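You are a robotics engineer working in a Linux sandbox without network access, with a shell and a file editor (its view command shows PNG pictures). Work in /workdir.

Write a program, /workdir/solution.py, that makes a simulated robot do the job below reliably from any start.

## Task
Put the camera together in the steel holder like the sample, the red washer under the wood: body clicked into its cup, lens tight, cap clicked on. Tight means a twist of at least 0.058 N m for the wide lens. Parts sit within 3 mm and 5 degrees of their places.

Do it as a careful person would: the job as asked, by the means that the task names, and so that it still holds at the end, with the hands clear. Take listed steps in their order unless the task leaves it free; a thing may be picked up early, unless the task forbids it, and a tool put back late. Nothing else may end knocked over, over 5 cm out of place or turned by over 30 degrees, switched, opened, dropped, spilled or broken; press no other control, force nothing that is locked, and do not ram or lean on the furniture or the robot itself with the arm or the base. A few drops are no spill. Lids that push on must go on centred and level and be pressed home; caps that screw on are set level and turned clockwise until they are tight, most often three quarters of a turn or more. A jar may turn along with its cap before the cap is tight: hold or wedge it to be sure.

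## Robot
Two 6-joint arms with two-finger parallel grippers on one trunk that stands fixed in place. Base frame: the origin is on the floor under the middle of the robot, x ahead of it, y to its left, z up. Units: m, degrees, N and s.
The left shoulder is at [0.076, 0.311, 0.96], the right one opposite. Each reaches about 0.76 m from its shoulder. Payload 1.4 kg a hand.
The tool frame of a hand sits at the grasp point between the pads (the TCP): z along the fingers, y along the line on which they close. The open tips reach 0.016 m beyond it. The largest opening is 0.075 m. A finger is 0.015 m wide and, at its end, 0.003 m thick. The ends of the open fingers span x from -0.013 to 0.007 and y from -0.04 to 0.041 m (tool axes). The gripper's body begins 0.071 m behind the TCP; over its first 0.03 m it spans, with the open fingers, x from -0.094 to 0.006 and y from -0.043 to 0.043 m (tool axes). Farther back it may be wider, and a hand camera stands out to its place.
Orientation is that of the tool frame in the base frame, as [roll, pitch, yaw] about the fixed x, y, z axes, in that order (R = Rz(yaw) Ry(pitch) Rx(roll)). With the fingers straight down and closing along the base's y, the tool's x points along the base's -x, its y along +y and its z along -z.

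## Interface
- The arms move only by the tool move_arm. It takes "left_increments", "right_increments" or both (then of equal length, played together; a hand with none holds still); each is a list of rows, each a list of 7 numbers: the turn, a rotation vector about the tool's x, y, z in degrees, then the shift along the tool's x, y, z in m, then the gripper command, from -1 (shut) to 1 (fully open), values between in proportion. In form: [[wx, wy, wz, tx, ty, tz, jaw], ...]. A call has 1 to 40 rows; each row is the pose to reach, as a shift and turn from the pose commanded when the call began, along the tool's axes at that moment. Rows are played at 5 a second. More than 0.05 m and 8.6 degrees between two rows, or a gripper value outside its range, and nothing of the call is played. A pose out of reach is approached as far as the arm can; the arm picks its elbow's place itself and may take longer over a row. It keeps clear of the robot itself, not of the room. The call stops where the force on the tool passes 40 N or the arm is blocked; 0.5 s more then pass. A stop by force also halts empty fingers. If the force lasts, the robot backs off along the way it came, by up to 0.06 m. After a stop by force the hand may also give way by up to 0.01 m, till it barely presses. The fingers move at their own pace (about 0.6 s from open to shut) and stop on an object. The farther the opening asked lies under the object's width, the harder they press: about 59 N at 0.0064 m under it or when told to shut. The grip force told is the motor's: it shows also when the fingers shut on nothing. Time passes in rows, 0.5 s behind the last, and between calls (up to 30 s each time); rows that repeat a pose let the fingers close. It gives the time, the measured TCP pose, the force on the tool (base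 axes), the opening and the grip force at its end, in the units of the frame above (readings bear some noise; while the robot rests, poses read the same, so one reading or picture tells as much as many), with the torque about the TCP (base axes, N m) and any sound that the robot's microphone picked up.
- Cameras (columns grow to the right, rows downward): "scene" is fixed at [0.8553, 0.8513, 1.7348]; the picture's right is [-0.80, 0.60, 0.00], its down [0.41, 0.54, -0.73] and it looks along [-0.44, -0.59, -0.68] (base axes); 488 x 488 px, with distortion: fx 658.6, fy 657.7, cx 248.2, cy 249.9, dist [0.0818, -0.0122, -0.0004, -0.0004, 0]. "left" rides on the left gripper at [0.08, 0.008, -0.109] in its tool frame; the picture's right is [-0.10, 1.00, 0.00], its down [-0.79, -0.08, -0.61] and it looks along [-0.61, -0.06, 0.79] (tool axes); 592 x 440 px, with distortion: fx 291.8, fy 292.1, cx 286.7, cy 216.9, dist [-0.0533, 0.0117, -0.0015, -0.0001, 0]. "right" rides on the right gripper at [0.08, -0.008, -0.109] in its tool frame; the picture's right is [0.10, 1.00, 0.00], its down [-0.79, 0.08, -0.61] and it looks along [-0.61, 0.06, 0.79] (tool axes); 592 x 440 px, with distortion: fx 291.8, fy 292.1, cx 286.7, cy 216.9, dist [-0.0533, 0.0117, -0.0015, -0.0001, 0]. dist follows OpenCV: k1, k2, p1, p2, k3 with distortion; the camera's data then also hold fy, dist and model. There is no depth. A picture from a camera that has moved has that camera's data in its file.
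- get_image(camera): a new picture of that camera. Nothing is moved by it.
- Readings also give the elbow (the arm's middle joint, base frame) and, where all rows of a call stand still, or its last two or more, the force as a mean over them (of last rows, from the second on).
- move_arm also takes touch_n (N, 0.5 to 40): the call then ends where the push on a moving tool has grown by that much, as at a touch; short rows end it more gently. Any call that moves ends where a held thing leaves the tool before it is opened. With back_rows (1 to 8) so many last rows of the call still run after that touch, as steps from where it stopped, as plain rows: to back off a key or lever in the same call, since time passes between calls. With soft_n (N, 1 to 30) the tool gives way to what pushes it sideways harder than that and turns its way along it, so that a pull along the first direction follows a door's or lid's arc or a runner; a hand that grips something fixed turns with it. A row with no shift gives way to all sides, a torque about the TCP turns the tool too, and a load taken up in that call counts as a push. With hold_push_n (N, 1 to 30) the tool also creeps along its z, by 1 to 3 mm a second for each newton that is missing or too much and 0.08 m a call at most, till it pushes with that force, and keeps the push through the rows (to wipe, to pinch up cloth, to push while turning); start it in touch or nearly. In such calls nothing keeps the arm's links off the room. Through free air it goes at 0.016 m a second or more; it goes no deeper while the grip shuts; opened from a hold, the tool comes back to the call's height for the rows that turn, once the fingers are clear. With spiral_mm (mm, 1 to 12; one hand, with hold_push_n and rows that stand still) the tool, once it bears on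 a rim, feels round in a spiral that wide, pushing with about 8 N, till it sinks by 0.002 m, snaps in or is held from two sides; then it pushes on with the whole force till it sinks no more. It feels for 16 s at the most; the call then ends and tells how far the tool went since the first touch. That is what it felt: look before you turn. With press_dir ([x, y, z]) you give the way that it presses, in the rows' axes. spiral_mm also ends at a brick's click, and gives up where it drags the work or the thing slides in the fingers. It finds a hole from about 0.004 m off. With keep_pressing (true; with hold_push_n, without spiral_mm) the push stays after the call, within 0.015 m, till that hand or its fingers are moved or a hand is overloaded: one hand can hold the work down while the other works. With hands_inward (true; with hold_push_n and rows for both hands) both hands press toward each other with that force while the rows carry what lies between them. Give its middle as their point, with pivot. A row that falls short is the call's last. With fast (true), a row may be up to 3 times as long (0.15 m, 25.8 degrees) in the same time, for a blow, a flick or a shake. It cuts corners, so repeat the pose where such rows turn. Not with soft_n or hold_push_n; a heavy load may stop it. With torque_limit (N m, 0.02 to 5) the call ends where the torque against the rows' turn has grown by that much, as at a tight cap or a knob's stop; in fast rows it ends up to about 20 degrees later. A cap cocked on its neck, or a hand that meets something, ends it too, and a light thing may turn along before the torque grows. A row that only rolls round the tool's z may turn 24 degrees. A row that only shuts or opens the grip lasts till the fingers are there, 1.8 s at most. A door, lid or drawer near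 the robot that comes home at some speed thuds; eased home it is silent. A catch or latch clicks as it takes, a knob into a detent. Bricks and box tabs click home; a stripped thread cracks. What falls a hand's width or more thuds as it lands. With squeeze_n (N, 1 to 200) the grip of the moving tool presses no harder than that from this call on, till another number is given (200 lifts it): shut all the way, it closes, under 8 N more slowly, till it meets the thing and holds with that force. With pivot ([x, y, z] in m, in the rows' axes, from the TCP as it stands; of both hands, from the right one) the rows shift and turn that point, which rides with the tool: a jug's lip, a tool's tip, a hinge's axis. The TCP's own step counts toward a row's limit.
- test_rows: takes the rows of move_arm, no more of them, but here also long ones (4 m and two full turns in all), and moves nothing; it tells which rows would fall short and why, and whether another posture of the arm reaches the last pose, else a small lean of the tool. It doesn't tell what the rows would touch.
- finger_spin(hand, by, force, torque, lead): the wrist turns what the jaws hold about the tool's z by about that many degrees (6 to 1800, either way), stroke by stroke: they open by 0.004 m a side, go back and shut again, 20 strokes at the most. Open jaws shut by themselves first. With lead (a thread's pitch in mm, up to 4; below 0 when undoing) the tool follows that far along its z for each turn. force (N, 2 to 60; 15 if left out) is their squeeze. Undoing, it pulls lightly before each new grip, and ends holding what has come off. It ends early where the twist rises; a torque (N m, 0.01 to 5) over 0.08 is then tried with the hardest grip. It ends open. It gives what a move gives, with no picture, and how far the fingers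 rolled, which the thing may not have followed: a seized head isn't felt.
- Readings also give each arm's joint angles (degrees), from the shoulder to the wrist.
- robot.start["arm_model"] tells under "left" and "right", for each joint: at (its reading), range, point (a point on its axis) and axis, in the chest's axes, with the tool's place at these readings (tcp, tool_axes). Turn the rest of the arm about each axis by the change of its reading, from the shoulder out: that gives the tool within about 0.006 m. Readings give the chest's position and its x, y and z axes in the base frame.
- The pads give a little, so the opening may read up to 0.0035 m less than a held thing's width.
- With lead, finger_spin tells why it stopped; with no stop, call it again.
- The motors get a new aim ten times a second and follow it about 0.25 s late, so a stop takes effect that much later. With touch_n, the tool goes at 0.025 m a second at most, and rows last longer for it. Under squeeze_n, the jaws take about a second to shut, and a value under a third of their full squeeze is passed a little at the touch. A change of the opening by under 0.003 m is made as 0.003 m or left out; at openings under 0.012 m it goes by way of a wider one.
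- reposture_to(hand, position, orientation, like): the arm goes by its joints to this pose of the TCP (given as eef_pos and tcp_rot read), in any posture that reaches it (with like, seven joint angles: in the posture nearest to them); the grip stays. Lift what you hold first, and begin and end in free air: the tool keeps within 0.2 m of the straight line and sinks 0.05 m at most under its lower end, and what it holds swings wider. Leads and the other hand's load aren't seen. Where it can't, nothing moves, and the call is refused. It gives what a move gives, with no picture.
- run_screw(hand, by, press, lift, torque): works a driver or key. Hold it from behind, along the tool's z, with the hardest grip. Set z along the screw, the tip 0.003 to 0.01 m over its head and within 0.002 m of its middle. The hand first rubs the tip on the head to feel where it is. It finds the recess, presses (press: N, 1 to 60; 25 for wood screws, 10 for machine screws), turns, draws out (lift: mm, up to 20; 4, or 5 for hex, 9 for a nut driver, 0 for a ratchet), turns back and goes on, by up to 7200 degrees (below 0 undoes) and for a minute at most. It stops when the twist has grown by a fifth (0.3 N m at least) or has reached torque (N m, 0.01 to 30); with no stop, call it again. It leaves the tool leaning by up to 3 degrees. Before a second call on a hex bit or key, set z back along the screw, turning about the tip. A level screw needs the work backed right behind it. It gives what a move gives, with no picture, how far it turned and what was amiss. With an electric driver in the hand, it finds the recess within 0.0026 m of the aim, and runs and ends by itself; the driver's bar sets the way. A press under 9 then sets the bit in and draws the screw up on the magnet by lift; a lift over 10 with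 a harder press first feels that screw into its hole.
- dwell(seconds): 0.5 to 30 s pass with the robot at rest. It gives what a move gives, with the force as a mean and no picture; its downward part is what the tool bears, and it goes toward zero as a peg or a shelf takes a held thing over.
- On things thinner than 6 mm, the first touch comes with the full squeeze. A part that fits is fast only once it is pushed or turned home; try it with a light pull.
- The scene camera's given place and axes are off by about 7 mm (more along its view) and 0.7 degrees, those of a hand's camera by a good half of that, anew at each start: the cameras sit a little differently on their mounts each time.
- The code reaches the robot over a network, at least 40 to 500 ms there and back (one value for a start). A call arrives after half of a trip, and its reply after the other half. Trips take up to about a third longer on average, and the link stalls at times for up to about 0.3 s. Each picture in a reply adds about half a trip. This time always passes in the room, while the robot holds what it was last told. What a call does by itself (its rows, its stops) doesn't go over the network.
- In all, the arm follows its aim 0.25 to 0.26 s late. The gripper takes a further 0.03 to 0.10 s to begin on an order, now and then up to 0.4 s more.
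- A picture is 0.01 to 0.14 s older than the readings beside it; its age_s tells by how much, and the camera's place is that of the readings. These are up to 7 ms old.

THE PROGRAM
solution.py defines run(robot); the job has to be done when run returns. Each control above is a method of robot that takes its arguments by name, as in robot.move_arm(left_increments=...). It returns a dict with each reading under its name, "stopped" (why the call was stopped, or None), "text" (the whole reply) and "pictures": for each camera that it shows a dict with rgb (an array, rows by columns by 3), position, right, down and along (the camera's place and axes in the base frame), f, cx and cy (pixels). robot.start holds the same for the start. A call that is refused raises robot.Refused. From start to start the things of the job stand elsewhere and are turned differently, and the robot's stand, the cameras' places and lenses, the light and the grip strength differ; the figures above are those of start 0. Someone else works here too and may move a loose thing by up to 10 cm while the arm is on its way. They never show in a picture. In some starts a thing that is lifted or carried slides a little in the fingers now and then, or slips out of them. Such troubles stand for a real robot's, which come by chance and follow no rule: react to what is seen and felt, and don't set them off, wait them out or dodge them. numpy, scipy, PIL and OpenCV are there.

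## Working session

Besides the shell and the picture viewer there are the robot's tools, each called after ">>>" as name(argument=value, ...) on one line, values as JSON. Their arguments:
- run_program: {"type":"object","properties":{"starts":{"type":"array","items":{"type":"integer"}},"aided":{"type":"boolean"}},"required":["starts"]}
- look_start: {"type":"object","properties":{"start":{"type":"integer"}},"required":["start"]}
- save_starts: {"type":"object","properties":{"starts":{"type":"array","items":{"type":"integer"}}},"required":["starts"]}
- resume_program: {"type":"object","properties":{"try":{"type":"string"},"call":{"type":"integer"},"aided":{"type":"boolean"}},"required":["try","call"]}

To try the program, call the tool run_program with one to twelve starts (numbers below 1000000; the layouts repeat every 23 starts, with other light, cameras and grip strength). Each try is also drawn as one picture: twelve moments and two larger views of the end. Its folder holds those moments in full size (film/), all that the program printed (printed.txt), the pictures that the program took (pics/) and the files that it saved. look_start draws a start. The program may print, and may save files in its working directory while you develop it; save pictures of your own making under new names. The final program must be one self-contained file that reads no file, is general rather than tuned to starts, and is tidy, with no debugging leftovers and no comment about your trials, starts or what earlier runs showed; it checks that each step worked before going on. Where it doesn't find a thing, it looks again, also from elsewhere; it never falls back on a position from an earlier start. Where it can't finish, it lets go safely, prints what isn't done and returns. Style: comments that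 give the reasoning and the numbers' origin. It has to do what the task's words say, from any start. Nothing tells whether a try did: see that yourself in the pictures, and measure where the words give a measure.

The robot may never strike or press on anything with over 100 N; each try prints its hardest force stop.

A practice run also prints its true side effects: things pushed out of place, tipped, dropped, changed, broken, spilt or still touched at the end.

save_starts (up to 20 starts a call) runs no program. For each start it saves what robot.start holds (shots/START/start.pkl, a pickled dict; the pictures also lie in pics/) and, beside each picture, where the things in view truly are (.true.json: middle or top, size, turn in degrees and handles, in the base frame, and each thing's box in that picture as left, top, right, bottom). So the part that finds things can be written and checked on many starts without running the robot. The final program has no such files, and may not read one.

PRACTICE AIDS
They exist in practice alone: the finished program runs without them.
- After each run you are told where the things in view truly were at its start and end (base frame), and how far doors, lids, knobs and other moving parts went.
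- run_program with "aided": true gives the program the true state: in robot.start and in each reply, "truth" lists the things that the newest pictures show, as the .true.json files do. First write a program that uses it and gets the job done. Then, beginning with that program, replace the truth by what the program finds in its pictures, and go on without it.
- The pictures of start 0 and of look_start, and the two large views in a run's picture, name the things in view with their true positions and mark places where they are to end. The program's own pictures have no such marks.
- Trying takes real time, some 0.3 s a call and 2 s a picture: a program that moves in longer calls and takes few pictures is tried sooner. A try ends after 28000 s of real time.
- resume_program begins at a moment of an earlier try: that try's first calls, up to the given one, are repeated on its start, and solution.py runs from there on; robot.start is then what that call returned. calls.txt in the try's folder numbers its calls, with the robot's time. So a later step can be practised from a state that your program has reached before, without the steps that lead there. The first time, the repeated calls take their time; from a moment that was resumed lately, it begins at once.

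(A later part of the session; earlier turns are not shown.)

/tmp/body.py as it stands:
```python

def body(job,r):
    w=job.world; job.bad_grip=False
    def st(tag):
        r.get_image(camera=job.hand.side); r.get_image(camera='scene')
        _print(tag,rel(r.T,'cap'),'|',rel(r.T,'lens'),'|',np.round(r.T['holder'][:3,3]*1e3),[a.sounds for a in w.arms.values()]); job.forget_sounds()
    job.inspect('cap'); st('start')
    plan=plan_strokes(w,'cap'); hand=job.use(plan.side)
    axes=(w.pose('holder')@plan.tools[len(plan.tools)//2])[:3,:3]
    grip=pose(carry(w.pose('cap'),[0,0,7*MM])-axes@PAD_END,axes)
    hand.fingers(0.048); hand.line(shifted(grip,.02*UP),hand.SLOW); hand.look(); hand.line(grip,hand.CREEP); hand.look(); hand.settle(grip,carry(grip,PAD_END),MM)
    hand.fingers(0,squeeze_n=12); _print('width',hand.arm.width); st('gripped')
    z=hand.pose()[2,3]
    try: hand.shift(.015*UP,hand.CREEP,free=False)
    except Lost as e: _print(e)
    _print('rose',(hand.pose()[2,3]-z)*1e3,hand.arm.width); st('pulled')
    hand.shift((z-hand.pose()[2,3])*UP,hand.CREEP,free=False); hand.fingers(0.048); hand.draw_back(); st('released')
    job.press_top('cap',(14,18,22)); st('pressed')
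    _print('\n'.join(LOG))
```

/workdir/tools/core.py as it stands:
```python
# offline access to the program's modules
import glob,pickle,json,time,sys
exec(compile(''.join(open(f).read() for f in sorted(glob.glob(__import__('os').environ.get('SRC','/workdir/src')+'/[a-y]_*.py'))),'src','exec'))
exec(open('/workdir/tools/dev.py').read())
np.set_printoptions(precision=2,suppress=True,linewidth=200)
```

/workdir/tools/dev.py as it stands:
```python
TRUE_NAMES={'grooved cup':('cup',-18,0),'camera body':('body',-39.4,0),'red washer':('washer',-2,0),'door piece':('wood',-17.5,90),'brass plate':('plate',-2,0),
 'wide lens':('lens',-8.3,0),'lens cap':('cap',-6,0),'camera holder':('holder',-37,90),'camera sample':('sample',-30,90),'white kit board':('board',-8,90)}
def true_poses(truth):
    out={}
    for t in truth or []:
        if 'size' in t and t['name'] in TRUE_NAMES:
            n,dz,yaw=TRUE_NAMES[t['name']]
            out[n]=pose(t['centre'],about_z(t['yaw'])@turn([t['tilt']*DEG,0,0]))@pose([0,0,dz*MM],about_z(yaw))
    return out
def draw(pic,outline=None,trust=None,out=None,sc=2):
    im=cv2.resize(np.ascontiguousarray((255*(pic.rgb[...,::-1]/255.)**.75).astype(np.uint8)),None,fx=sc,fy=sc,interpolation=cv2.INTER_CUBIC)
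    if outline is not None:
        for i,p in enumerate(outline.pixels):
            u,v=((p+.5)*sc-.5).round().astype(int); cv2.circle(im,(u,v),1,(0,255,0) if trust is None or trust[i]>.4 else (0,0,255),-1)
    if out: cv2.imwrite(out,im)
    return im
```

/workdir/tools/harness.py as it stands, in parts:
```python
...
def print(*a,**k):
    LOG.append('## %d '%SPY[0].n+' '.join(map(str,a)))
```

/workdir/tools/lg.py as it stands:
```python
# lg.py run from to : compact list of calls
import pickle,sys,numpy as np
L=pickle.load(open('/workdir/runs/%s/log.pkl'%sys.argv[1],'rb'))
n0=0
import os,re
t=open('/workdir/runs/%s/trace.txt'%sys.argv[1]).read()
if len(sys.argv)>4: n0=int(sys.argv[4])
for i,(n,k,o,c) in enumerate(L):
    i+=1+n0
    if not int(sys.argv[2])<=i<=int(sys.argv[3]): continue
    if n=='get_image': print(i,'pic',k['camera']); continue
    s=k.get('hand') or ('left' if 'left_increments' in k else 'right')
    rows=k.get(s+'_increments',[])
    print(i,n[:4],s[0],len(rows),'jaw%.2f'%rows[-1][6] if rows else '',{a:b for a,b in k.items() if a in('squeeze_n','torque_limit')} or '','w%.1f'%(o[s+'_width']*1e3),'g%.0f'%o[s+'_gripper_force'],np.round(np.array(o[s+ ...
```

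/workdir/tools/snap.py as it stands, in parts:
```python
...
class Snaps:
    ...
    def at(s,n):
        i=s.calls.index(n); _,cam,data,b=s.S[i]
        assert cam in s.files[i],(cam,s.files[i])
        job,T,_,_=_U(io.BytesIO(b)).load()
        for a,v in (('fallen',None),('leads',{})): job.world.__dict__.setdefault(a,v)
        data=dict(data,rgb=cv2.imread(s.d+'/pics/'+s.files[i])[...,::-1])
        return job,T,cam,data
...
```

```bash
cd /workdir; export OMP_NUM_THREADS=1; python3 tools/lg.py 039_start83 374 460 | grep -v pic | cut -c1-12,26-120; cat > /tmp/t.py <<'E'
exec(open('/workdir/tools/snap.py').read())
S=Snaps('039_start83')
for n in (150,304,357,378,403,449,478):
    n=min(S.calls,key=lambda c:abs(c-n)); job,T,cam,data=S.at(n); a=job.world.arms['left']; print(n,a.band[0],a.band[1],a.missed[2])
E
python3 /tmp/t.py
```

```text
374 move l 229.2 g18 [605.3  59.9 891. ] [25.8, 42.7, 0.0, 78.8, 8.2, 98.9, 5.3] 
375 move r 24.5 g0 [ 477.5 -323.1  961.9] [-8.8, 23.7, 0.0, 80.9, 56.6, 70.0, -22.8] 
376 move r 24.5 g0 [566.4 -62.3 945. ] [16.8, 41.9, 0.0, 65.0, 37.1, 51.0, -44.3] 
379 move l 129.2 g18 [607.1  62.9 889.4] [25.4, 44.5, 0.0, 74.4, 13.5, 98.5, 5.5] 
380 move l 129.2 g19 [605.8  63.1 887. ] [25.3, 44.5, 0.0, 74.6, 13.5, 98.0, 5.6] 
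381 move l 99.2 g19 [605.1  62.9 886.1] [25.2, 44.6, 0.0, 74.6, 13.7, 97.7, 5.5] 
382 move l 129.2 g18 [605.   63.  887.2] [25.2, 44.5, 0.0, 74.4, 14.0, 97.8, 6.3] 
383 move l 129.2 g19 [603.7  62.6 884.8] [25.2, 44.7, 0.0, 74.4, 14.3, 97.5, 5.8] 
386 move l 99.2 g19 [604.8  62.1 887. ] [25.3, 44.7, 0.0, 73.9, 14.5, 97.6, 6.3] 
387 move l 129.2 g19 [605.4  61.3 886.2] [25.2, 45.0, 0.0, 73.6, 14.6, 97.1, 5.5] 
388 move l 89.2 g19 [604.9  61.8 886.3] [25.2, 45.0, 0.0, 73.3, 15.2, 97.3, 5.5] 
391 move l 99.2 g18 [605.   61.7 887. ] [25.2, 45.0, 0.0, 73.3, 15.2, 97.4, 6.4] 
392 move l 129.2 g18 [604.6  62.6 885.3] [25.1, 45.1, 0.0, 73.3, 15.3, 97.1, 5.4] 
393 move l 89.2 g18 [604.7  62.1 884.9] [25.1, 45.2, 0.0, 73.3, 15.3, 96.8, 5.4] 
394 move l 99.2 g18 [604.9  61.9 886.5] [25.1, 45.2, 0.0, 72.9, 15.6, 96.9, 5.8] 
395 move l 99.2 g19 [605.3  61.8 887.1] [25.1, 45.1, 0.0, 73.0, 15.5, 97.0, 6.3] 
396 move l 129.2 g19 [604.6  61.7 886.5] [25.1, 45.2, 0.0, 72.9, 15.6, 96.6, 5.5] 
399 move l 89.2 g19 [604.8  62.1 886.8] [25.0, 45.1, 0.0, 72.9, 15.6, 96.6, 5.5] 
400 move l 98.9 g18 [604.5  62.1 886.3] [25.0, 45.2, 0.0, 72.8, 15.8, 96.6, 6.1] 
401 move l 128.9 g18 [604.4  61.8 886.6] [24.9, 45.1, 0.0, 72.9, 15.8, 96.1, 5.4] 
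404 move l 128.9 g18 [605.   63.  880.4] [24.8, 45.9, 0.0, 72.6, 16.0, 96.2, 5.4] 
407 move l 228.9 g19 [606.6  61.5 880.7] [24.9, 46.2, 0.0, 72.1, 15.9, 96.1, 5.4] 
408 move l 228.9 g19 [605.8  59.9 880.7] [25.1, 46.0, 0.0, 72.6, 15.2, 96.3, 5.7] 
411 move l 128.9 g18 [607.8  60.3 884.2] [25.0, 45.8, 0.0, 72.5, 15.1, 96.4, 5.7] 
414 move l 98.9 g18 [605.4  61.6 889.4] [24.9, 44.8, 0.0, 73.2, 15.3, 96.2, 5.3] 
415 move l 128.9 g19 [606.1  61.  889.5] [25.0, 44.7, 0.0, 73.4, 14.9, 96.3, 6.0] 
416 move l 128.9 g18 [605.6  62.1 885.9] [24.9, 45.1, 0.0, 73.5, 14.8, 96.4, 6.4] 
417 move l 128.9 g18 [604.8  62.  885.5] [24.9, 45.1, 0.0, 73.3, 15.2, 96.0, 5.5] 
420 move l 128.9 g19 [605.7  62.2 880.7] [24.8, 45.9, 0.0, 72.7, 15.5, 95.9, 5.5] 
423 move l 228.9 g18 [607.3  60.9 881.2] [24.8, 46.5, 0.0, 71.4, 16.4, 95.7, 5.5] 
424 move l 228.9 g18 [607.1  59.7 880.7] [25.0, 46.1, 0.0, 72.6, 14.9, 96.1, 5.5] 
427 move l 98.9 g18 [609.9  60.5 884.5] [24.8, 46.0, 0.0, 72.2, 14.9, 96.2, 5.5] 
430 move l 128.9 g19 [606.4  62.2 882.2] [24.8, 45.6, 0.0, 73.2, 14.8, 96.0, 5.0] 
431 move l 128.9 g19 [606.8  61.9 883.4] [24.8, 45.6, 0.0, 73.2, 14.7, 96.0, 6.1] 
432 move l 128.9 g18 [605.9  62.7 885.3] [24.7, 45.1, 0.0, 73.5, 14.7, 95.7, 5.2] 
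433 move l 88.9 g18 [607.1  60.5 888.3] [24.8, 45.1, 0.0, 73.0, 14.9, 95.5, 5.2] 
434 move l 98.9 g18 [606.7  61.7 887.7] [24.7, 45.0, 0.0, 73.2, 14.9, 95.5, 5.2] 
435 move l 98.9 g18 [606.1  61.6 885.9] [24.8, 45.2, 0.0, 73.2, 15.0, 95.7, 5.5] 
438 move l 98.9 g19 [606.1  61.2 885.9] [24.7, 45.2, 0.0, 73.2, 14.9, 95.4, 5.3] 
439 move l 88.9 g19 [606.3  61.4 885.9] [24.7, 45.2, 0.0, 73.2, 14.9, 95.4, 5.6] 
440 move l 98.9 g18 [606.1  61.1 885.9] [24.7, 45.2, 0.0, 73.2, 14.9, 95.4, 5.9] 
441 move l 88.9 g19 [606.3  62.  885.8] [24.6, 45.2, 0.0, 73.2, 15.0, 95.4, 5.8] 
442 move l 128.9 g19 [605.9  61.3 885.7] [24.7, 45.2, 0.0, 73.1, 15.1, 95.1, 5.0] 
443 move l 88.9 g18 [606.3  62.  885.9] [24.6, 45.2, 0.0, 73.1, 15.1, 95.1, 5.1] 
446 move l 98.9 g19 [606.1  61.4 885.9] [24.5, 45.2, 0.0, 73.1, 15.1, 94.5, 4.6] 
447 move l 88.9 g18 [606.   61.9 886.1] [24.5, 45.2, 0.0, 73.1, 15.2, 94.5, 4.5] 
450 move l 128.9 g19 [607.6  62.1 880.6] [24.4, 46.1, 0.0, 72.4, 15.4, 94.4, 4.5] 
453 move l 228.9 g18 [612.3  58.1 881.8] [24.6, 46.9, 0.0, 71.3, 14.7, 94.6, 4.5] 
454 move l 228.9 g19 [612.   59.6 880.7] [24.5, 46.6, 0.0, 72.2, 14.0, 94.6, 4.4] 
457 move l 98.9 g18 [613.5  60.3 883.9] [24.4, 46.5, 0.0, 71.8, 14.1, 94.8, 4.5] 
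460 move l 128.9 g18 [603.5  61.4 883.1] [25.2, 44.3, 0.0, 76.0, 12.2, 96.4, 3.9] 
148 [-0.31 -1.16 -0.46 -0.59 -0.35 -0.36] [0.36 0.79 0.37 0.28 0.57 0.44] [-0.19  0.1  -0.25  0.72 -0.21  0.  ]
303 [-0.39 -1.12 -0.42 -0.45 -0.28 -0.34] [0.33 0.69 0.36 0.38 0.47 0.37] [-0.3  -0.4   0.51 -0.01 -0.55 -0.05]
355 [-0.47 -1.8  -0.28 -0.58 -0.64 -0.26] [0.32 0.29 0.77 0.33 0.27 0.59] [-0.01  0.18  0.14 -0.06 -0.03 -0.02]
378 [-0.56 -1.71 -0.19 -0.45 -0.54 -0.26] [0.24 0.41 0.78 0.37 0.31 0.55] [-0.16  0.08  0.51  0.42  0.07  0.23]
403 [-0.49 -1.58 -0.19 -0.49 -0.54 -0.32] [0.26 0.49 0.93 0.32 0.31 0.59] [-0.06  0.06  0.1   0.05  0.17 -0.1 ]
449 [-0.43 -1.58 -0.19 -0.51 -0.61 -0.39] [0.27 0.52 1.07 0.31 0.29 0.56] [-0.02  0.04  0.18 -0.11 -0.03 -0.12]
478 [-0.4  -1.56 -0.21 -0.5  -0.58 -0.31] [0.28 0.56 1.05 0.32 0.3  0.67] [-0.05 -0.03  0.01 -0.07 -0.   -0.13]
```

```bash
cd /workdir; ls; wc -l src/*.py; cat tools/build.sh
```

```text
__pycache__
keep
pics
runs
shots
solution.py
src
start0
tools
view
   399 src/a_geom.py
    73 src/b_kit.py
   216 src/c_arm.py
   229 src/d_world.py
   295 src/e_find.py
   276 src/f_plan.py
   150 src/g_hand.py
   504 src/h_job.py
    11 src/z_main.py
  2153 total
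#!/bin/bash
# build.sh            -> the final program;  build.sh body.py [checkpoint.pkl] -> development program
cd /workdir
if [ -z "$1" ]; then cat src/[a-z]_*.py | grep -vE '^\s*trace\(' | sed 's/, outline=outline))/))/' > solution.py; else cat src/[a-y]_*.py tools/dev.py tools/harness.py "$1" > solution.py; fi
if [ -n "$2" ]; then python3 -c "import sys,zlib,base64; print('\nCHECKPOINT=%r'%base64.b64encode(zlib.compress(open(sys.argv[1],'rb').read())).decode())" "$2" >> solution.py; fi
python3 -m py_compile solution.py && wc -l solution.py
```

```bash
cd /workdir; cat src/a_geom.py src/b_kit.py
```

```text
import contextlib
import copy
import itertools
from types import SimpleNamespace

import cv2
import numpy as np
from scipy.spatial import cKDTree
from scipy.spatial.transform import Rotation

MM = 0.001
DEG = np.pi / 180
UP = np.array([0.0, 0.0, 1.0])


# ---------------------------------------------------------------- poses
# A pose is a 4 x 4 matrix. A twist is a shift and a rotation vector (base axes) about a pose's own origin.

def turn(vector):
    """Rotation matrix of a rotation vector in radians."""
    return cv2.Rodrigues(np.asarray(vector, float))[0]


def turn_of(matrix):
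    return Rotation.from_matrix(matrix).as_rotvec()


def about_z(degrees):
    return turn([0, 0, degrees * DEG])


def about_y(degrees):
    return turn([0, degrees * DEG, 0])


def pose(place=(0, 0, 0), axes=np.eye(3)):
    """One pose, or an array of them."""
    out = np.zeros(np.broadcast_shapes(np.shape(place)[:-1], np.shape(axes)[:-2]) + (4, 4))
    out[..., :3, :3], out[..., :3, 3], out[..., 3, 3] = axes, place, 1
    return out


def inverse(a):
    return pose(-a[:3, :3].T @ a[:3, 3], a[:3, :3].T)


def carry(a, points):
    return np.asarray(points, float) @ a[:3, :3].T + a[:3, 3]


def shifted(a, by):
    return pose(a[..., :3, 3] + by, a[..., :3, :3])


def twisted(a, twist):
    return pose(a[:3, 3] + twist[:3], turn(twist[3:]) @ a[:3, :3])


def twist_between(a, b):
    return np.r_[b[:3, 3] - a[:3, 3], turn_of(b[:3, :3] @ a[:3, :3].T)]


def unit(v):
    v = np.asarray(v, float)
    return v / np.maximum(np.linalg.norm(v, axis=-1, keepdims=True), 1e-12)


def cross_matrix(v):
    return np.array([[0, -v[2], v[1]], [v[2], 0, -v[0]], [-v[1], v[0], 0]])


def heading(v):
    return np.arctan2(v[1], v[0]) / DEG


def wrapped(degrees, period=360):
    return (degrees + period / 2) % period - period / 2


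def angle_between(a, b):
    return np.arccos(np.clip(unit(a) @ unit(b), -1, 1)) / DEG


# ---------------------------------------------------------------- shapes

class Solid:
    """A box or a cylinder along z, perhaps with flats and a bore. Sizes are given in mm."""

    def __init__(self, paint, z0, z1, r=0, hx=0, hy=0, bore=0, at=(0, 0), frame=np.eye(4), traced=True):
        self.paint, self.traced = paint, traced
        self.r, self.bore = r * MM, bore * MM
        self.low = np.array([-(hx or r), -(hy or r), z0]) * MM
        self.high = np.array([hx or r, hy or r, z1]) * MM
        self.frame = frame @ pose([at[0] * MM, at[1] * MM, 0])
        self.corners = np.array(list(itertools.product(*zip(self.low, self.high))))
        self.hull = self.edges(np.zeros(3), self.r / 3)[0] if r else self.corners

    def hit(self, eye, rays):
        """How far each ray (own frame) goes before it enters the solid; inf where it misses."""
        with np.errstate(divide="ignore", invalid="ignore"):
            a, b = (self.low - eye) / rays, (self.high - eye) / rays
            near, far = np.minimum(a, b).max(1), np.maximum(a, b).min(1)
            square = rays[:, 0] ** 2 + rays[:, 1] ** 2
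            middle = -(rays[:, :2] @ eye[:2]) / square
            miss = eye[:2] @ eye[:2] - middle ** 2 * square
            if self.r:
                half = np.sqrt((self.r ** 2 - miss) / square)
                near, far = np.maximum(near, middle - half), np.minimum(far, middle + half)
            if self.bore:
                half = np.sqrt((self.bore ** 2 - miss) / square)
                near = np.where(np.abs(near - middle) < half, middle + half, near)
            return np.where((near < far) & (near > 0), near, np.inf)

    def distance(self, points):
        """Distance of points (own frame) from the solid, with its bore taken as filled."""
        out = np.maximum(self.low - points, points - self.high)
        if self.r:
            out[:, 0] = np.maximum(np.hypot(points[:, 0], points[:, 1]) - self.r, out[:, 1])
            out[:, 1] = -1
        return np.linalg.norm(np.maximum(out, 0), axis=1) + np.minimum(out.max(1), 0)

    def edges(self, eye, spacing):
        """Points and tangents on the edges and on the outline as seen from eye (own frame)."""
        points, tangents = [], []

        def line(a, b):
            a, b = np.array(a), np.array(b)
            count = int(np.clip(np.linalg.norm(b - a) / spacing, 1, 110))
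            points.append(a + np.outer((np.arange(count) + 0.5) / count, b - a))
            tangents.append(np.tile(unit(b - a), (count, 1)))

        def circle(radius, z):
            count = int(np.clip(2 * np.pi * radius / spacing, 8, 90))
            angle = np.arange(count) * 2 * np.pi / count
            cos, sin = np.cos(angle), np.sin(angle)
            flat = np.abs(radius * sin) > self.high[1]
            points.append(np.c_[radius * cos, np.clip(radius * sin, self.low[1], self.high[1]), np.full(count, z)])
            tangents.append(unit(np.c_[-sin, np.where(flat, 0, cos), np.zeros(count)]))

        (x0, y0, z0), (x1, y1, z1) = self.low, self.high
        if self.r:
            circle(self.r, z0)
            circle(self.r, z1)
            away = np.hypot(eye[0], eye[1])
            if away > self.r:
                for side in (-1, 1):
                    angle = np.arctan2(eye[1], eye[0]) + side * np.arccos(self.r / away)
                    x, y = self.r * np.cos(angle), self.r * np.sin(angle)
                    if abs(y) <= y1:
                        line((x, y, z0), (x, y, z1))
        else:
            ring = [(x0, y0), (x1, y0), (x1, y1), (x0, y1)]
            for a, b in zip(ring, ring[1:] + ring[:1]):
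                line((*a, z0), (*b, z0))
                line((*a, z1), (*b, z1))
                line((*a, z0), (*a, z1))
        if self.bore:
            circle(self.bore, z0)
            circle(self.bore, z1)
        return np.vstack(points), np.vstack(tangents)


# Typical colours (red, green, blue) of the materials. Only the sense of their differences is used.
PAINTS = {"dark": (50, 50, 53), "black": (10, 10, 10), "steel": (140, 140, 145), "white": (170, 170, 175),
          "table": (170, 125, 90), "wood": (115, 68, 45), "pale": (150, 115, 70), "blue": (45, 75, 155),
          "red": (150, 28, 28), "brass": (185, 135, 40)}
PAINT_INDEX = {name: i for i, name in enumerate(PAINTS)}
# Rows: brightness, red against blue, green against both.
OPPONENT = np.array([[1 / 3, 1 / 3, 1 / 3], [1, 0, -1], [-0.5, 1, -0.5]])


def edge_filters():
    """For each pair of paints the mix of channels that rises from the first to the second, and whether its
    sign can be trusted: between like materials only the light decides which side is brighter."""
    colours = np.array(list(PAINTS.values()), float) @ OPPONENT.T
    count = len(colours)
    mix, signed = np.zeros((count, count, 3)), np.zeros((count, count), bool)
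    for i in range(count):
        for j in range(count):
            step = colours[j] - colours[i]
            dim = min(colours[i, 0], colours[j, 0]) < 80
            step[0] *= (1.0 if abs(step[0]) > 35 else 0.0) if dim else 0.0
            signed[i, j] = np.linalg.norm(step) > 30
            mix[i, j] = unit(step * [1.5, 1, 1]) if signed[i, j] else (1, 0, 0)
    return mix, signed


EDGE_MIX, EDGE_SIGNED = edge_filters()


class Picture:
    """A picture with its lens. The camera's frame is x right, y down, z along the view."""

    def __init__(self, data):
        self.rgb = np.asarray(data["rgb"])
        self.height, self.width = self.rgb.shape[:2]
        self.focal = np.array([data["f"], data.get("fy", data["f"])], float)
        self.centre = np.array([data["cx"], data["cy"]], float)
        self.dist = np.array(data.get("dist", np.zeros(5)), float)
        axes = np.array([data["right"], data["down"], data["along"]], float).T
        self.read = pose(data["position"], Rotation.from_matrix(axes).as_matrix())
        self.channels = cv2.GaussianBlur((self.rgb @ OPPONENT.T).astype(np.float32), (0, 0), 0.7)
        self.hidden, self.shares = np.zeros((self.height, self.width), np.uint8), None

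    def project(self, local):
        """Pixels of points in the camera's frame."""
        k1, k2, p1, p2, k3 = self.dist
        x, y = np.clip(local[:, :2] / np.maximum(local[:, 2:], 1e-3), -3, 3).T
        r2 = x * x + y * y
        gain = 1 + r2 * (k1 + r2 * (k2 + r2 * k3))
        return np.c_[x * gain + 2 * p1 * x * y + p2 * (r2 + 2 * x * x),
                     y * gain + 2 * p2 * x * y + p1 * (r2 + 2 * y * y)] * self.focal + self.centre

    def rays(self, pixels):
        lens = np.array([[self.focal[0], 0, self.centre[0]], [0, self.focal[1], self.centre[1]], [0, 0, 1]])
        flat = cv2.undistortPoints(np.asarray(pixels, float).reshape(-1, 1, 2), lens, self.dist)[:, 0]
        return unit(np.c_[flat, np.ones(len(flat))])

    def shows(self, local, margin=3):
        """Which points (camera frame) fall into the picture and beside the gripper."""
        pixels = self.project(local)
        inside = ((local[:, 2] > 0.02) & (np.abs(local[:, :2]).max(1) < 1.5 * local[:, 2]) & (pixels >= margin).all(1)
                  & (pixels < [self.width - 1 - margin, self.height - 1 - margin]).all(1))
        u, v = np.round(pixels[inside]).astype(int).T
        inside[inside] = self.hidden[v, u] == 0
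        return inside

    def sample(self, pixels, image=None):
        pixels = np.asarray(pixels, np.float32)
        return cv2.remap(self.channels if image is None else image, pixels[..., 0], pixels[..., 1],
                         cv2.INTER_LINEAR, borderMode=cv2.BORDER_REPLICATE)


def cast(scene, eye, rays):
    """Distance and index of the first solid on each ray. scene lists (name, solid, the solid's pose)."""
    depth, index = np.full(len(rays), np.inf), np.full(len(rays), -1)
    for i, (_, solid, frame) in enumerate(scene):
        towards = carry(frame, (solid.low + solid.high) / 2) - eye
        reach = np.linalg.norm(solid.high - solid.low) / 2
        near = np.flatnonzero(towards @ towards - (rays @ towards) ** 2 < reach ** 2)
        if len(near):
            far = solid.hit((eye - frame[:3, 3]) @ frame[:3, :3], rays[near] @ frame[:3, :3])
            first = far < depth[near]
            depth[near[first]], index[near[first]] = far[first], i
    return depth, index


class Outline:
    """The visible edge points of some things in one picture, with the colour step expected at each."""

    def __init__(self, picture, camera, scene, names, spacing=3.5):
        eye, back = camera[:3, 3], inverse(camera)
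        points, tangents, source = [np.zeros((0, 3))], [np.zeros((0, 3))], [np.zeros(0, int)]
        for i, (name, solid, frame) in enumerate(scene):
            if name in names and solid.traced:
                away = np.linalg.norm(frame[:3, 3] - eye)
                p, t = solid.edges(carry(inverse(frame), eye), spacing * away / picture.focal[0])
                points.append(carry(frame, p))
                tangents.append(t @ frame[:3, :3].T)
                source.append(np.full(len(p), i))
        points, tangents, source = np.vstack(points), np.vstack(tangents), np.concatenate(source)
        keep = picture.shows(carry(back, points))
        points, tangents, source = points[keep], tangents[keep], source[keep]
        away = np.linalg.norm(points - eye, axis=1)
        rays = unit(points - eye)
        across = np.cross(rays, tangents)
        # Rays 1.5 px to either side tell the two materials, and whether something in front comes too near.
        aside = unit(across) * 1.5 / picture.focal[0]
        depth, index = cast(scene, eye, unit(np.vstack([rays, rays - aside, rays + aside])))
        depth, index = depth.reshape(3, -1), index.reshape(3, -1)
        keep = ((depth[0] > away - 0.7 * MM) & (np.linalg.norm(across, axis=1) > 0.25)
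                & ((depth[1:] > away - 8 * MM) | (index[1:] == source)).all(0) & (index[1:] == source).any(0))
        # Edges that fall together in the picture count once, or a fit would gain by tipping a ring edge-on.
        shown = np.flatnonzero(keep)
        for i, j in shown[cKDTree(picture.project(carry(back, points[shown]))).query_pairs(0.55 * spacing, output_type="ndarray")]:
            keep[j] &= not keep[i]
        paints = np.array([PAINT_INDEX[solid.paint] for _, solid, _ in scene] + [PAINT_INDEX["table"]])
        first, second = paints[index[1:, keep]]
        self.points, self.source = points[keep], source[keep]
        self.owner = np.array([scene[i][0] for i in self.source], str)
        self.mix, self.signed = EDGE_MIX[first, second], EDGE_SIGNED[first, second]
        self.pixels = picture.project(carry(back, self.points))
        along = unit(picture.project(carry(back, self.points + 1e-4 * tangents[keep])) - self.pixels)
        normals = np.c_[-along[:, 1], along[:, 0]]
        beside = picture.project(carry(back, self.points + 0.1 * aside[keep])) - self.pixels
        self.normals = normals * np.sign((normals * beside).sum(1))[:, None]

    def thinned(self, count):
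        out = copy.copy(self)
        out.kept = np.unique(np.linspace(0, len(self.pixels) - 1, count).astype(int))
        out.pixels, out.normals, out.mix, out.signed = (a[out.kept] for a in (self.pixels, self.normals, self.mix, self.signed))
        return out

    def steps(self, picture, pixels, half=1.0):
        """Strength (grey levels a pixel) of the expected step at pixels[point, trial]."""
        offset = half * self.normals[:, None]
        rise = ((picture.sample(pixels + offset) - picture.sample(pixels - offset)) * self.mix[:, None]).sum(2)
        return np.where(self.signed[:, None], rise, np.abs(rise)) / (2 * half)

    def search(self, picture, reach):
        """Each point's three strongest steps within reach px along its normal: offsets and weights."""
        offsets = np.arange(-reach - 1, reach + 1.01, 0.5)
        strength = self.steps(picture, self.pixels[:, None] + offsets[:, None] * self.normals[:, None])
        before, here, after = strength[:, :-2], strength[:, 1:-1], strength[:, 2:]
        peak = np.where((here > before) & (here >= after), here, 0)
        best = np.argsort(-peak, axis=1)[:, :3]
        before, here, after, peak = (np.take_along_axis(a, best, 1) for a in (before, here, after, peak))
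        fine = np.clip((after - before) / (2 * np.maximum(2 * here - before - after, 1e-6)), -0.5, 0.5)
        # Grain makes steps of about one grey level a pixel; from six on a step is surely an edge.
        weight = np.clip((peak - 1.2) / 5, 0, 1) * (peak / np.maximum(peak.max(1, keepdims=True), 1e-6)).clip(0) ** 0.5
        return offsets[best + 1] + 0.5 * fine, weight


# ---------------------------------------------------------------- the hand as its camera sees it
# A finger's outline in tool axes (mm; y counts outward from the pad), triangulated from pictures at several
# openings: the pad's slanting far edge up to the tip, and the back of the straight near edge.
FINGER_FAR = np.array([(-42.2, 2.0, -26.4), (-31.9, 1.1, -14.9), (-24.1, 0.45, -6.6), (-16.6, 0.1, 2.2),
                       (-10.65, 0.05, 9.15), (-6.9, 0.05, 13.0), (-5.1, 0, 14.9), (-1.0, 0, 15.6), (3.5, 0, 15.6)])
FINGER_NEAR = np.array([(6.25, 3.2, 10.95), (6.2, 4.95, 2.45), (6.25, 6.8, -7.85), (6.5, 8.0, -13.45),
                        (6.5, 10.1, -18.65), (6.4, 14.5, -29.65), (6.45, 19.4, -41.15), (6.3, 22.2, -47.75)])
FINGER_ROOT = np.array([(6.5, 26, -53), (6.5, 26, -64), (6.5, 0, -64), (-61, 3, -48), (-61, 26, -53), (6.2, 0, 15.7)])


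def both_fingers(points, width):
    return [points * MM * [1, side, 1] + [0, side * width / 2, 0] for side in (-1, 1)]


def gripper_mask(picture, tool, width, own):
    """The pixels that a gripper covers, with a rim of 3 px (2 px if it is the other hand's, and far). tool is its pose in the camera's frame."""
    half = max(0.046, width / 2 + 0.027)
    body = np.array(list(itertools.product((-0.094, 0.009), np.linspace(-half, half, 5), (-0.053, -0.12 if own else -0.2))))
    stalk = np.array(list(itertools.product((0, 0.1), (-0.025, 0.025), (-0.09, -0.135))))
    mask = np.zeros_like(picture.hidden)
    for points in both_fingers(np.vstack([FINGER_FAR, FINGER_NEAR, FINGER_ROOT]), width) + [body] + [stalk] * (not own):
        local = carry(tool, points)
        if own or local[:, 2].min() > 0.02:
            cv2.fillConvexPoly(mask, cv2.convexHull(np.round(picture.project(local)).astype(np.int32)), 1)
    return cv2.dilate(mask, np.ones((7, 7) if own else (5, 5), np.uint8))


class FingerOutline(Outline):
    """The outlines of a hand's two fingers, which are darker than nearly all that lies behind them."""

    def __init__(self, picture, camera, side, tool, width):
        points, ahead, inner = [], [], []
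        for line in (FINGER_FAR, FINGER_NEAR):
            run = np.r_[0, np.cumsum(np.linalg.norm(np.diff(line, axis=0), axis=1))]
            steps = np.arange(0, run[-1] - 0.2, 1.0)
            here, later = (np.stack([np.interp(steps + d, run, c) for c in line.T], 1) for d in (0, 0.1))
            points += both_fingers(here, width)
            ahead += both_fingers(later, width)
            inner += both_fingers(np.tile([0, 5, -20.0], (len(here), 1)), width)
        self.points = carry(tool, np.vstack(points))
        self.owner = np.full(len(self.points), side)
        self.pixels, later, inner = (picture.project(carry(inverse(camera) @ tool, np.vstack(p)))
                                     for p in (points, ahead, inner))
        along = unit(later - self.pixels)
        normals = np.c_[-along[:, 1], along[:, 0]]
        self.normals = normals * np.sign((normals * (self.pixels - inner)).sum(1))[:, None]
        self.mix, self.signed = np.tile(unit([3, 1, 0]), (len(along), 1)), np.ones(len(along), bool)


def pixel_rates(picture, camera, points):
    """How fast each point's pixel moves as the point moves: [point, pixel axis, base axis] in px/m."""
    local = carry(inverse(camera), points)
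    here = picture.project(local)
    return np.stack([picture.project(local + step * 1e-5) - here for step in camera[:3, :3]], 2) / 1e-5


def likely_twists(picture, outline, rates, spread, count):
    """Draws twists from their prior (covariance spread) and keeps the few distinct ones that lay most of the
    outline on steps of the expected colour. rates turns a twist into pixel shifts. Also gives the px searched by."""
    size = np.sqrt(np.einsum("nim,mk,nik->n", rates, spread, rates).mean())
    if size < 2:
        return np.zeros((1, len(spread))), 2.0
    stride = np.clip(size / 4, 2, 6)
    some = outline.thinned(250)
    rates = rates[some.kept]
    root, random = np.linalg.cholesky(spread), np.random.default_rng(0)
    draws = 1.2 * random.standard_normal((1500, len(spread)))
    for scatter in (1.0 * stride / size, 0.6 * stride / size, 0):
        shifts = np.einsum("nim,km->nki", rates, draws @ root.T, optimize=True)
        strength = some.steps(picture, some.pixels[:, None] + shifts, stride) * stride
        score = np.clip((strength - 2) / 10, 0, 1).mean(0) - 0.002 * (draws ** 2).sum(1)
        best = []
        while len(best) < (8 if scatter else count) and score.max() > -np.inf:
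            best.append(np.argmax(score))
            score[np.sqrt(((shifts - shifts[:, best[-1:]]) ** 2).sum(2).mean(0)) < 1.5 * stride] = -np.inf
        draws = draws[best]
        if scatter:
            draws = np.vstack([draws, np.repeat(draws, 80, 0) + scatter * random.standard_normal((80 * len(draws), len(spread)))])
    return draws @ root.T, stride


def matched(offsets, weights, moved, sigma):
    """Soft choice among each point's steps, given how far the fit has moved the point: target and trust."""
    near = weights * np.exp(-0.5 * ((offsets - moved[:, None]) / sigma) ** 2)
    total = near.sum(1)
    return (near * offsets).sum(1) / np.maximum(total, 1e-9), total / (total + 0.15) * np.minimum(weights.max(1), 1)


# ---------------------------------------------------------------- the kit
# Sizes (mm) were measured by fitting these shapes to close pictures. A part's origin is the middle of its
# lower face as it sits in the finished camera; the board's and the holder's lie in the board's top face.

TABLE_HEIGHT = 0.750
BOARD_HEIGHT = 0.758

SHAPES = {
    "cup": [Solid("dark", 0.1, 35.65, r=15.4), Solid("black", 35.55, 35.75, r=10.9), Solid("black", 0, 0.2, r=6.5)],
    "body": [Solid("dark", 0, 23, r=9.9), Solid("dark", 23, 27.9, r=17.25, hy=15.4),
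             Solid("dark", 27.9, 62.4, r=11), Solid("black", 62.4, 78, r=8.2)],
    "washer": [Solid("red", 0, 4, r=19, bore=11.7)],
    "wood": [Solid("wood", 0, 35, hx=25, hy=55, bore=12.2)],
    "plate": [Solid("brass", 0, 4, r=23, bore=9)],
    "lens": [Solid("dark", 0, 12.2, r=14.8), Solid("steel", 12.2, 14, r=14.6, traced=False),
             Solid("dark", 14, 14.2, r=13)],
    "cap": [Solid("blue", 0, 11.6, r=17.3)],
}
# The parts in the order of assembly, each with the height of its origin in the holder (from the sample).
SEATS = {"cup": 12, "body": 25, "washer": 53, "wood": 57, "plate": 92, "lens": 96, "cap": 105}
# What each part is centred by.
BEARERS = {"cup": "holder", "body": "cup", "washer": "body", "wood": "body", "plate": "body", "lens": "body", "cap": "lens"}
# The two rings are kept on short posts on the board, 7 mm up.
POSTS = {"washer": (-55, 205), "plate": (40, 210)}
POST_HEIGHT = 7

CUP_RINGS = np.array([7, 15, 23])
# Points along each part's edges.
HULLS = {name: np.vstack([solid.edges(np.zeros(3), 10 * MM)[0] for solid in SHAPES[name]]) for name in SEATS}


def seat(name):
    """A part's pose in the holder. The flats of the body's flange face the two uprights."""
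    return pose([0, 0, SEATS.get(name, 0) * MM], about_z(90 if name == "body" else 0))


def resting_poses(name):
    """The ways a part can lie still on a level face at the origin, each with a cost for being unsteady."""
    def all_round(height, tilt, along, cost):
        return [(pose([0, 0, height * MM], about_z(towards) @ spins(0, tilt)) @ pose([0, 0, -along * MM]), cost)
                for towards in range(0, 360, 15)]

    if name == "body":
        # It lies on a flat of its flange and on the end of its thread, 7 degrees from level.
        return all_round(15.4, 97.4, 27.9, 0)
    if name == "wood":
        return all_round(0, 0, 0, 0) + all_round(55, 90, 17.5, 3) + all_round(55, -90, 17.5, 3)
    return [(np.eye(4), 0)] + (all_round(15.4, 90, 18, 2) if name == "cup" else [])


def sample_shape():
    """The finished camera, lying on its own base with its wood (middle 74.5 mm up the stack) on edge."""
    lying = pose(np.array([12.2, -6.5, 34.7]) * MM, turn([90 * DEG, 0, 0]) @ about_z(90)) @ pose([0, 0, -74.5 * MM])
    solids = [Solid("pale", 0, 9.4, hx=70, hy=70)]
    for name in SEATS:
        for solid in map(copy.copy, SHAPES[name]):
            solid.frame, solid.traced = lying @ seat(name) @ solid.frame, name == "wood"
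            solids.append(solid)
    return solids


SHAPES["sample"] = sample_shape()
SHAPES["holder"] = ([Solid("steel", 0, 12, hx=42, hy=60), Solid("steel", 12, 24.3, hx=25, hy=25),
                     Solid("black", 24.2, 24.35, r=16)]
                    + [Solid("steel", 24.3, 52.7, hx=3.9, hy=9.9, at=(x, 0)) for x in (-20.15, 20.15)]
                    + [Solid("steel", 12, 72, r=3.55, at=(30, y)) for y in (-45, 45)])
SHAPES["board"] = [Solid("white", -8, 0, hx=125, hy=300), Solid("steel", 0, 24, r=16, bore=11.2, at=(40, 115)),
                   Solid("steel", 0, 10.9, r=11, at=POSTS["washer"], traced=False),
                   Solid("steel", 0, 10.9, r=8.3, at=POSTS["plate"], traced=False)]
# Where the holder and the sample belong on the board; the pictures correct it.
FIXTURES = {"holder": (60, 0), "sample": (48, -190)}
```

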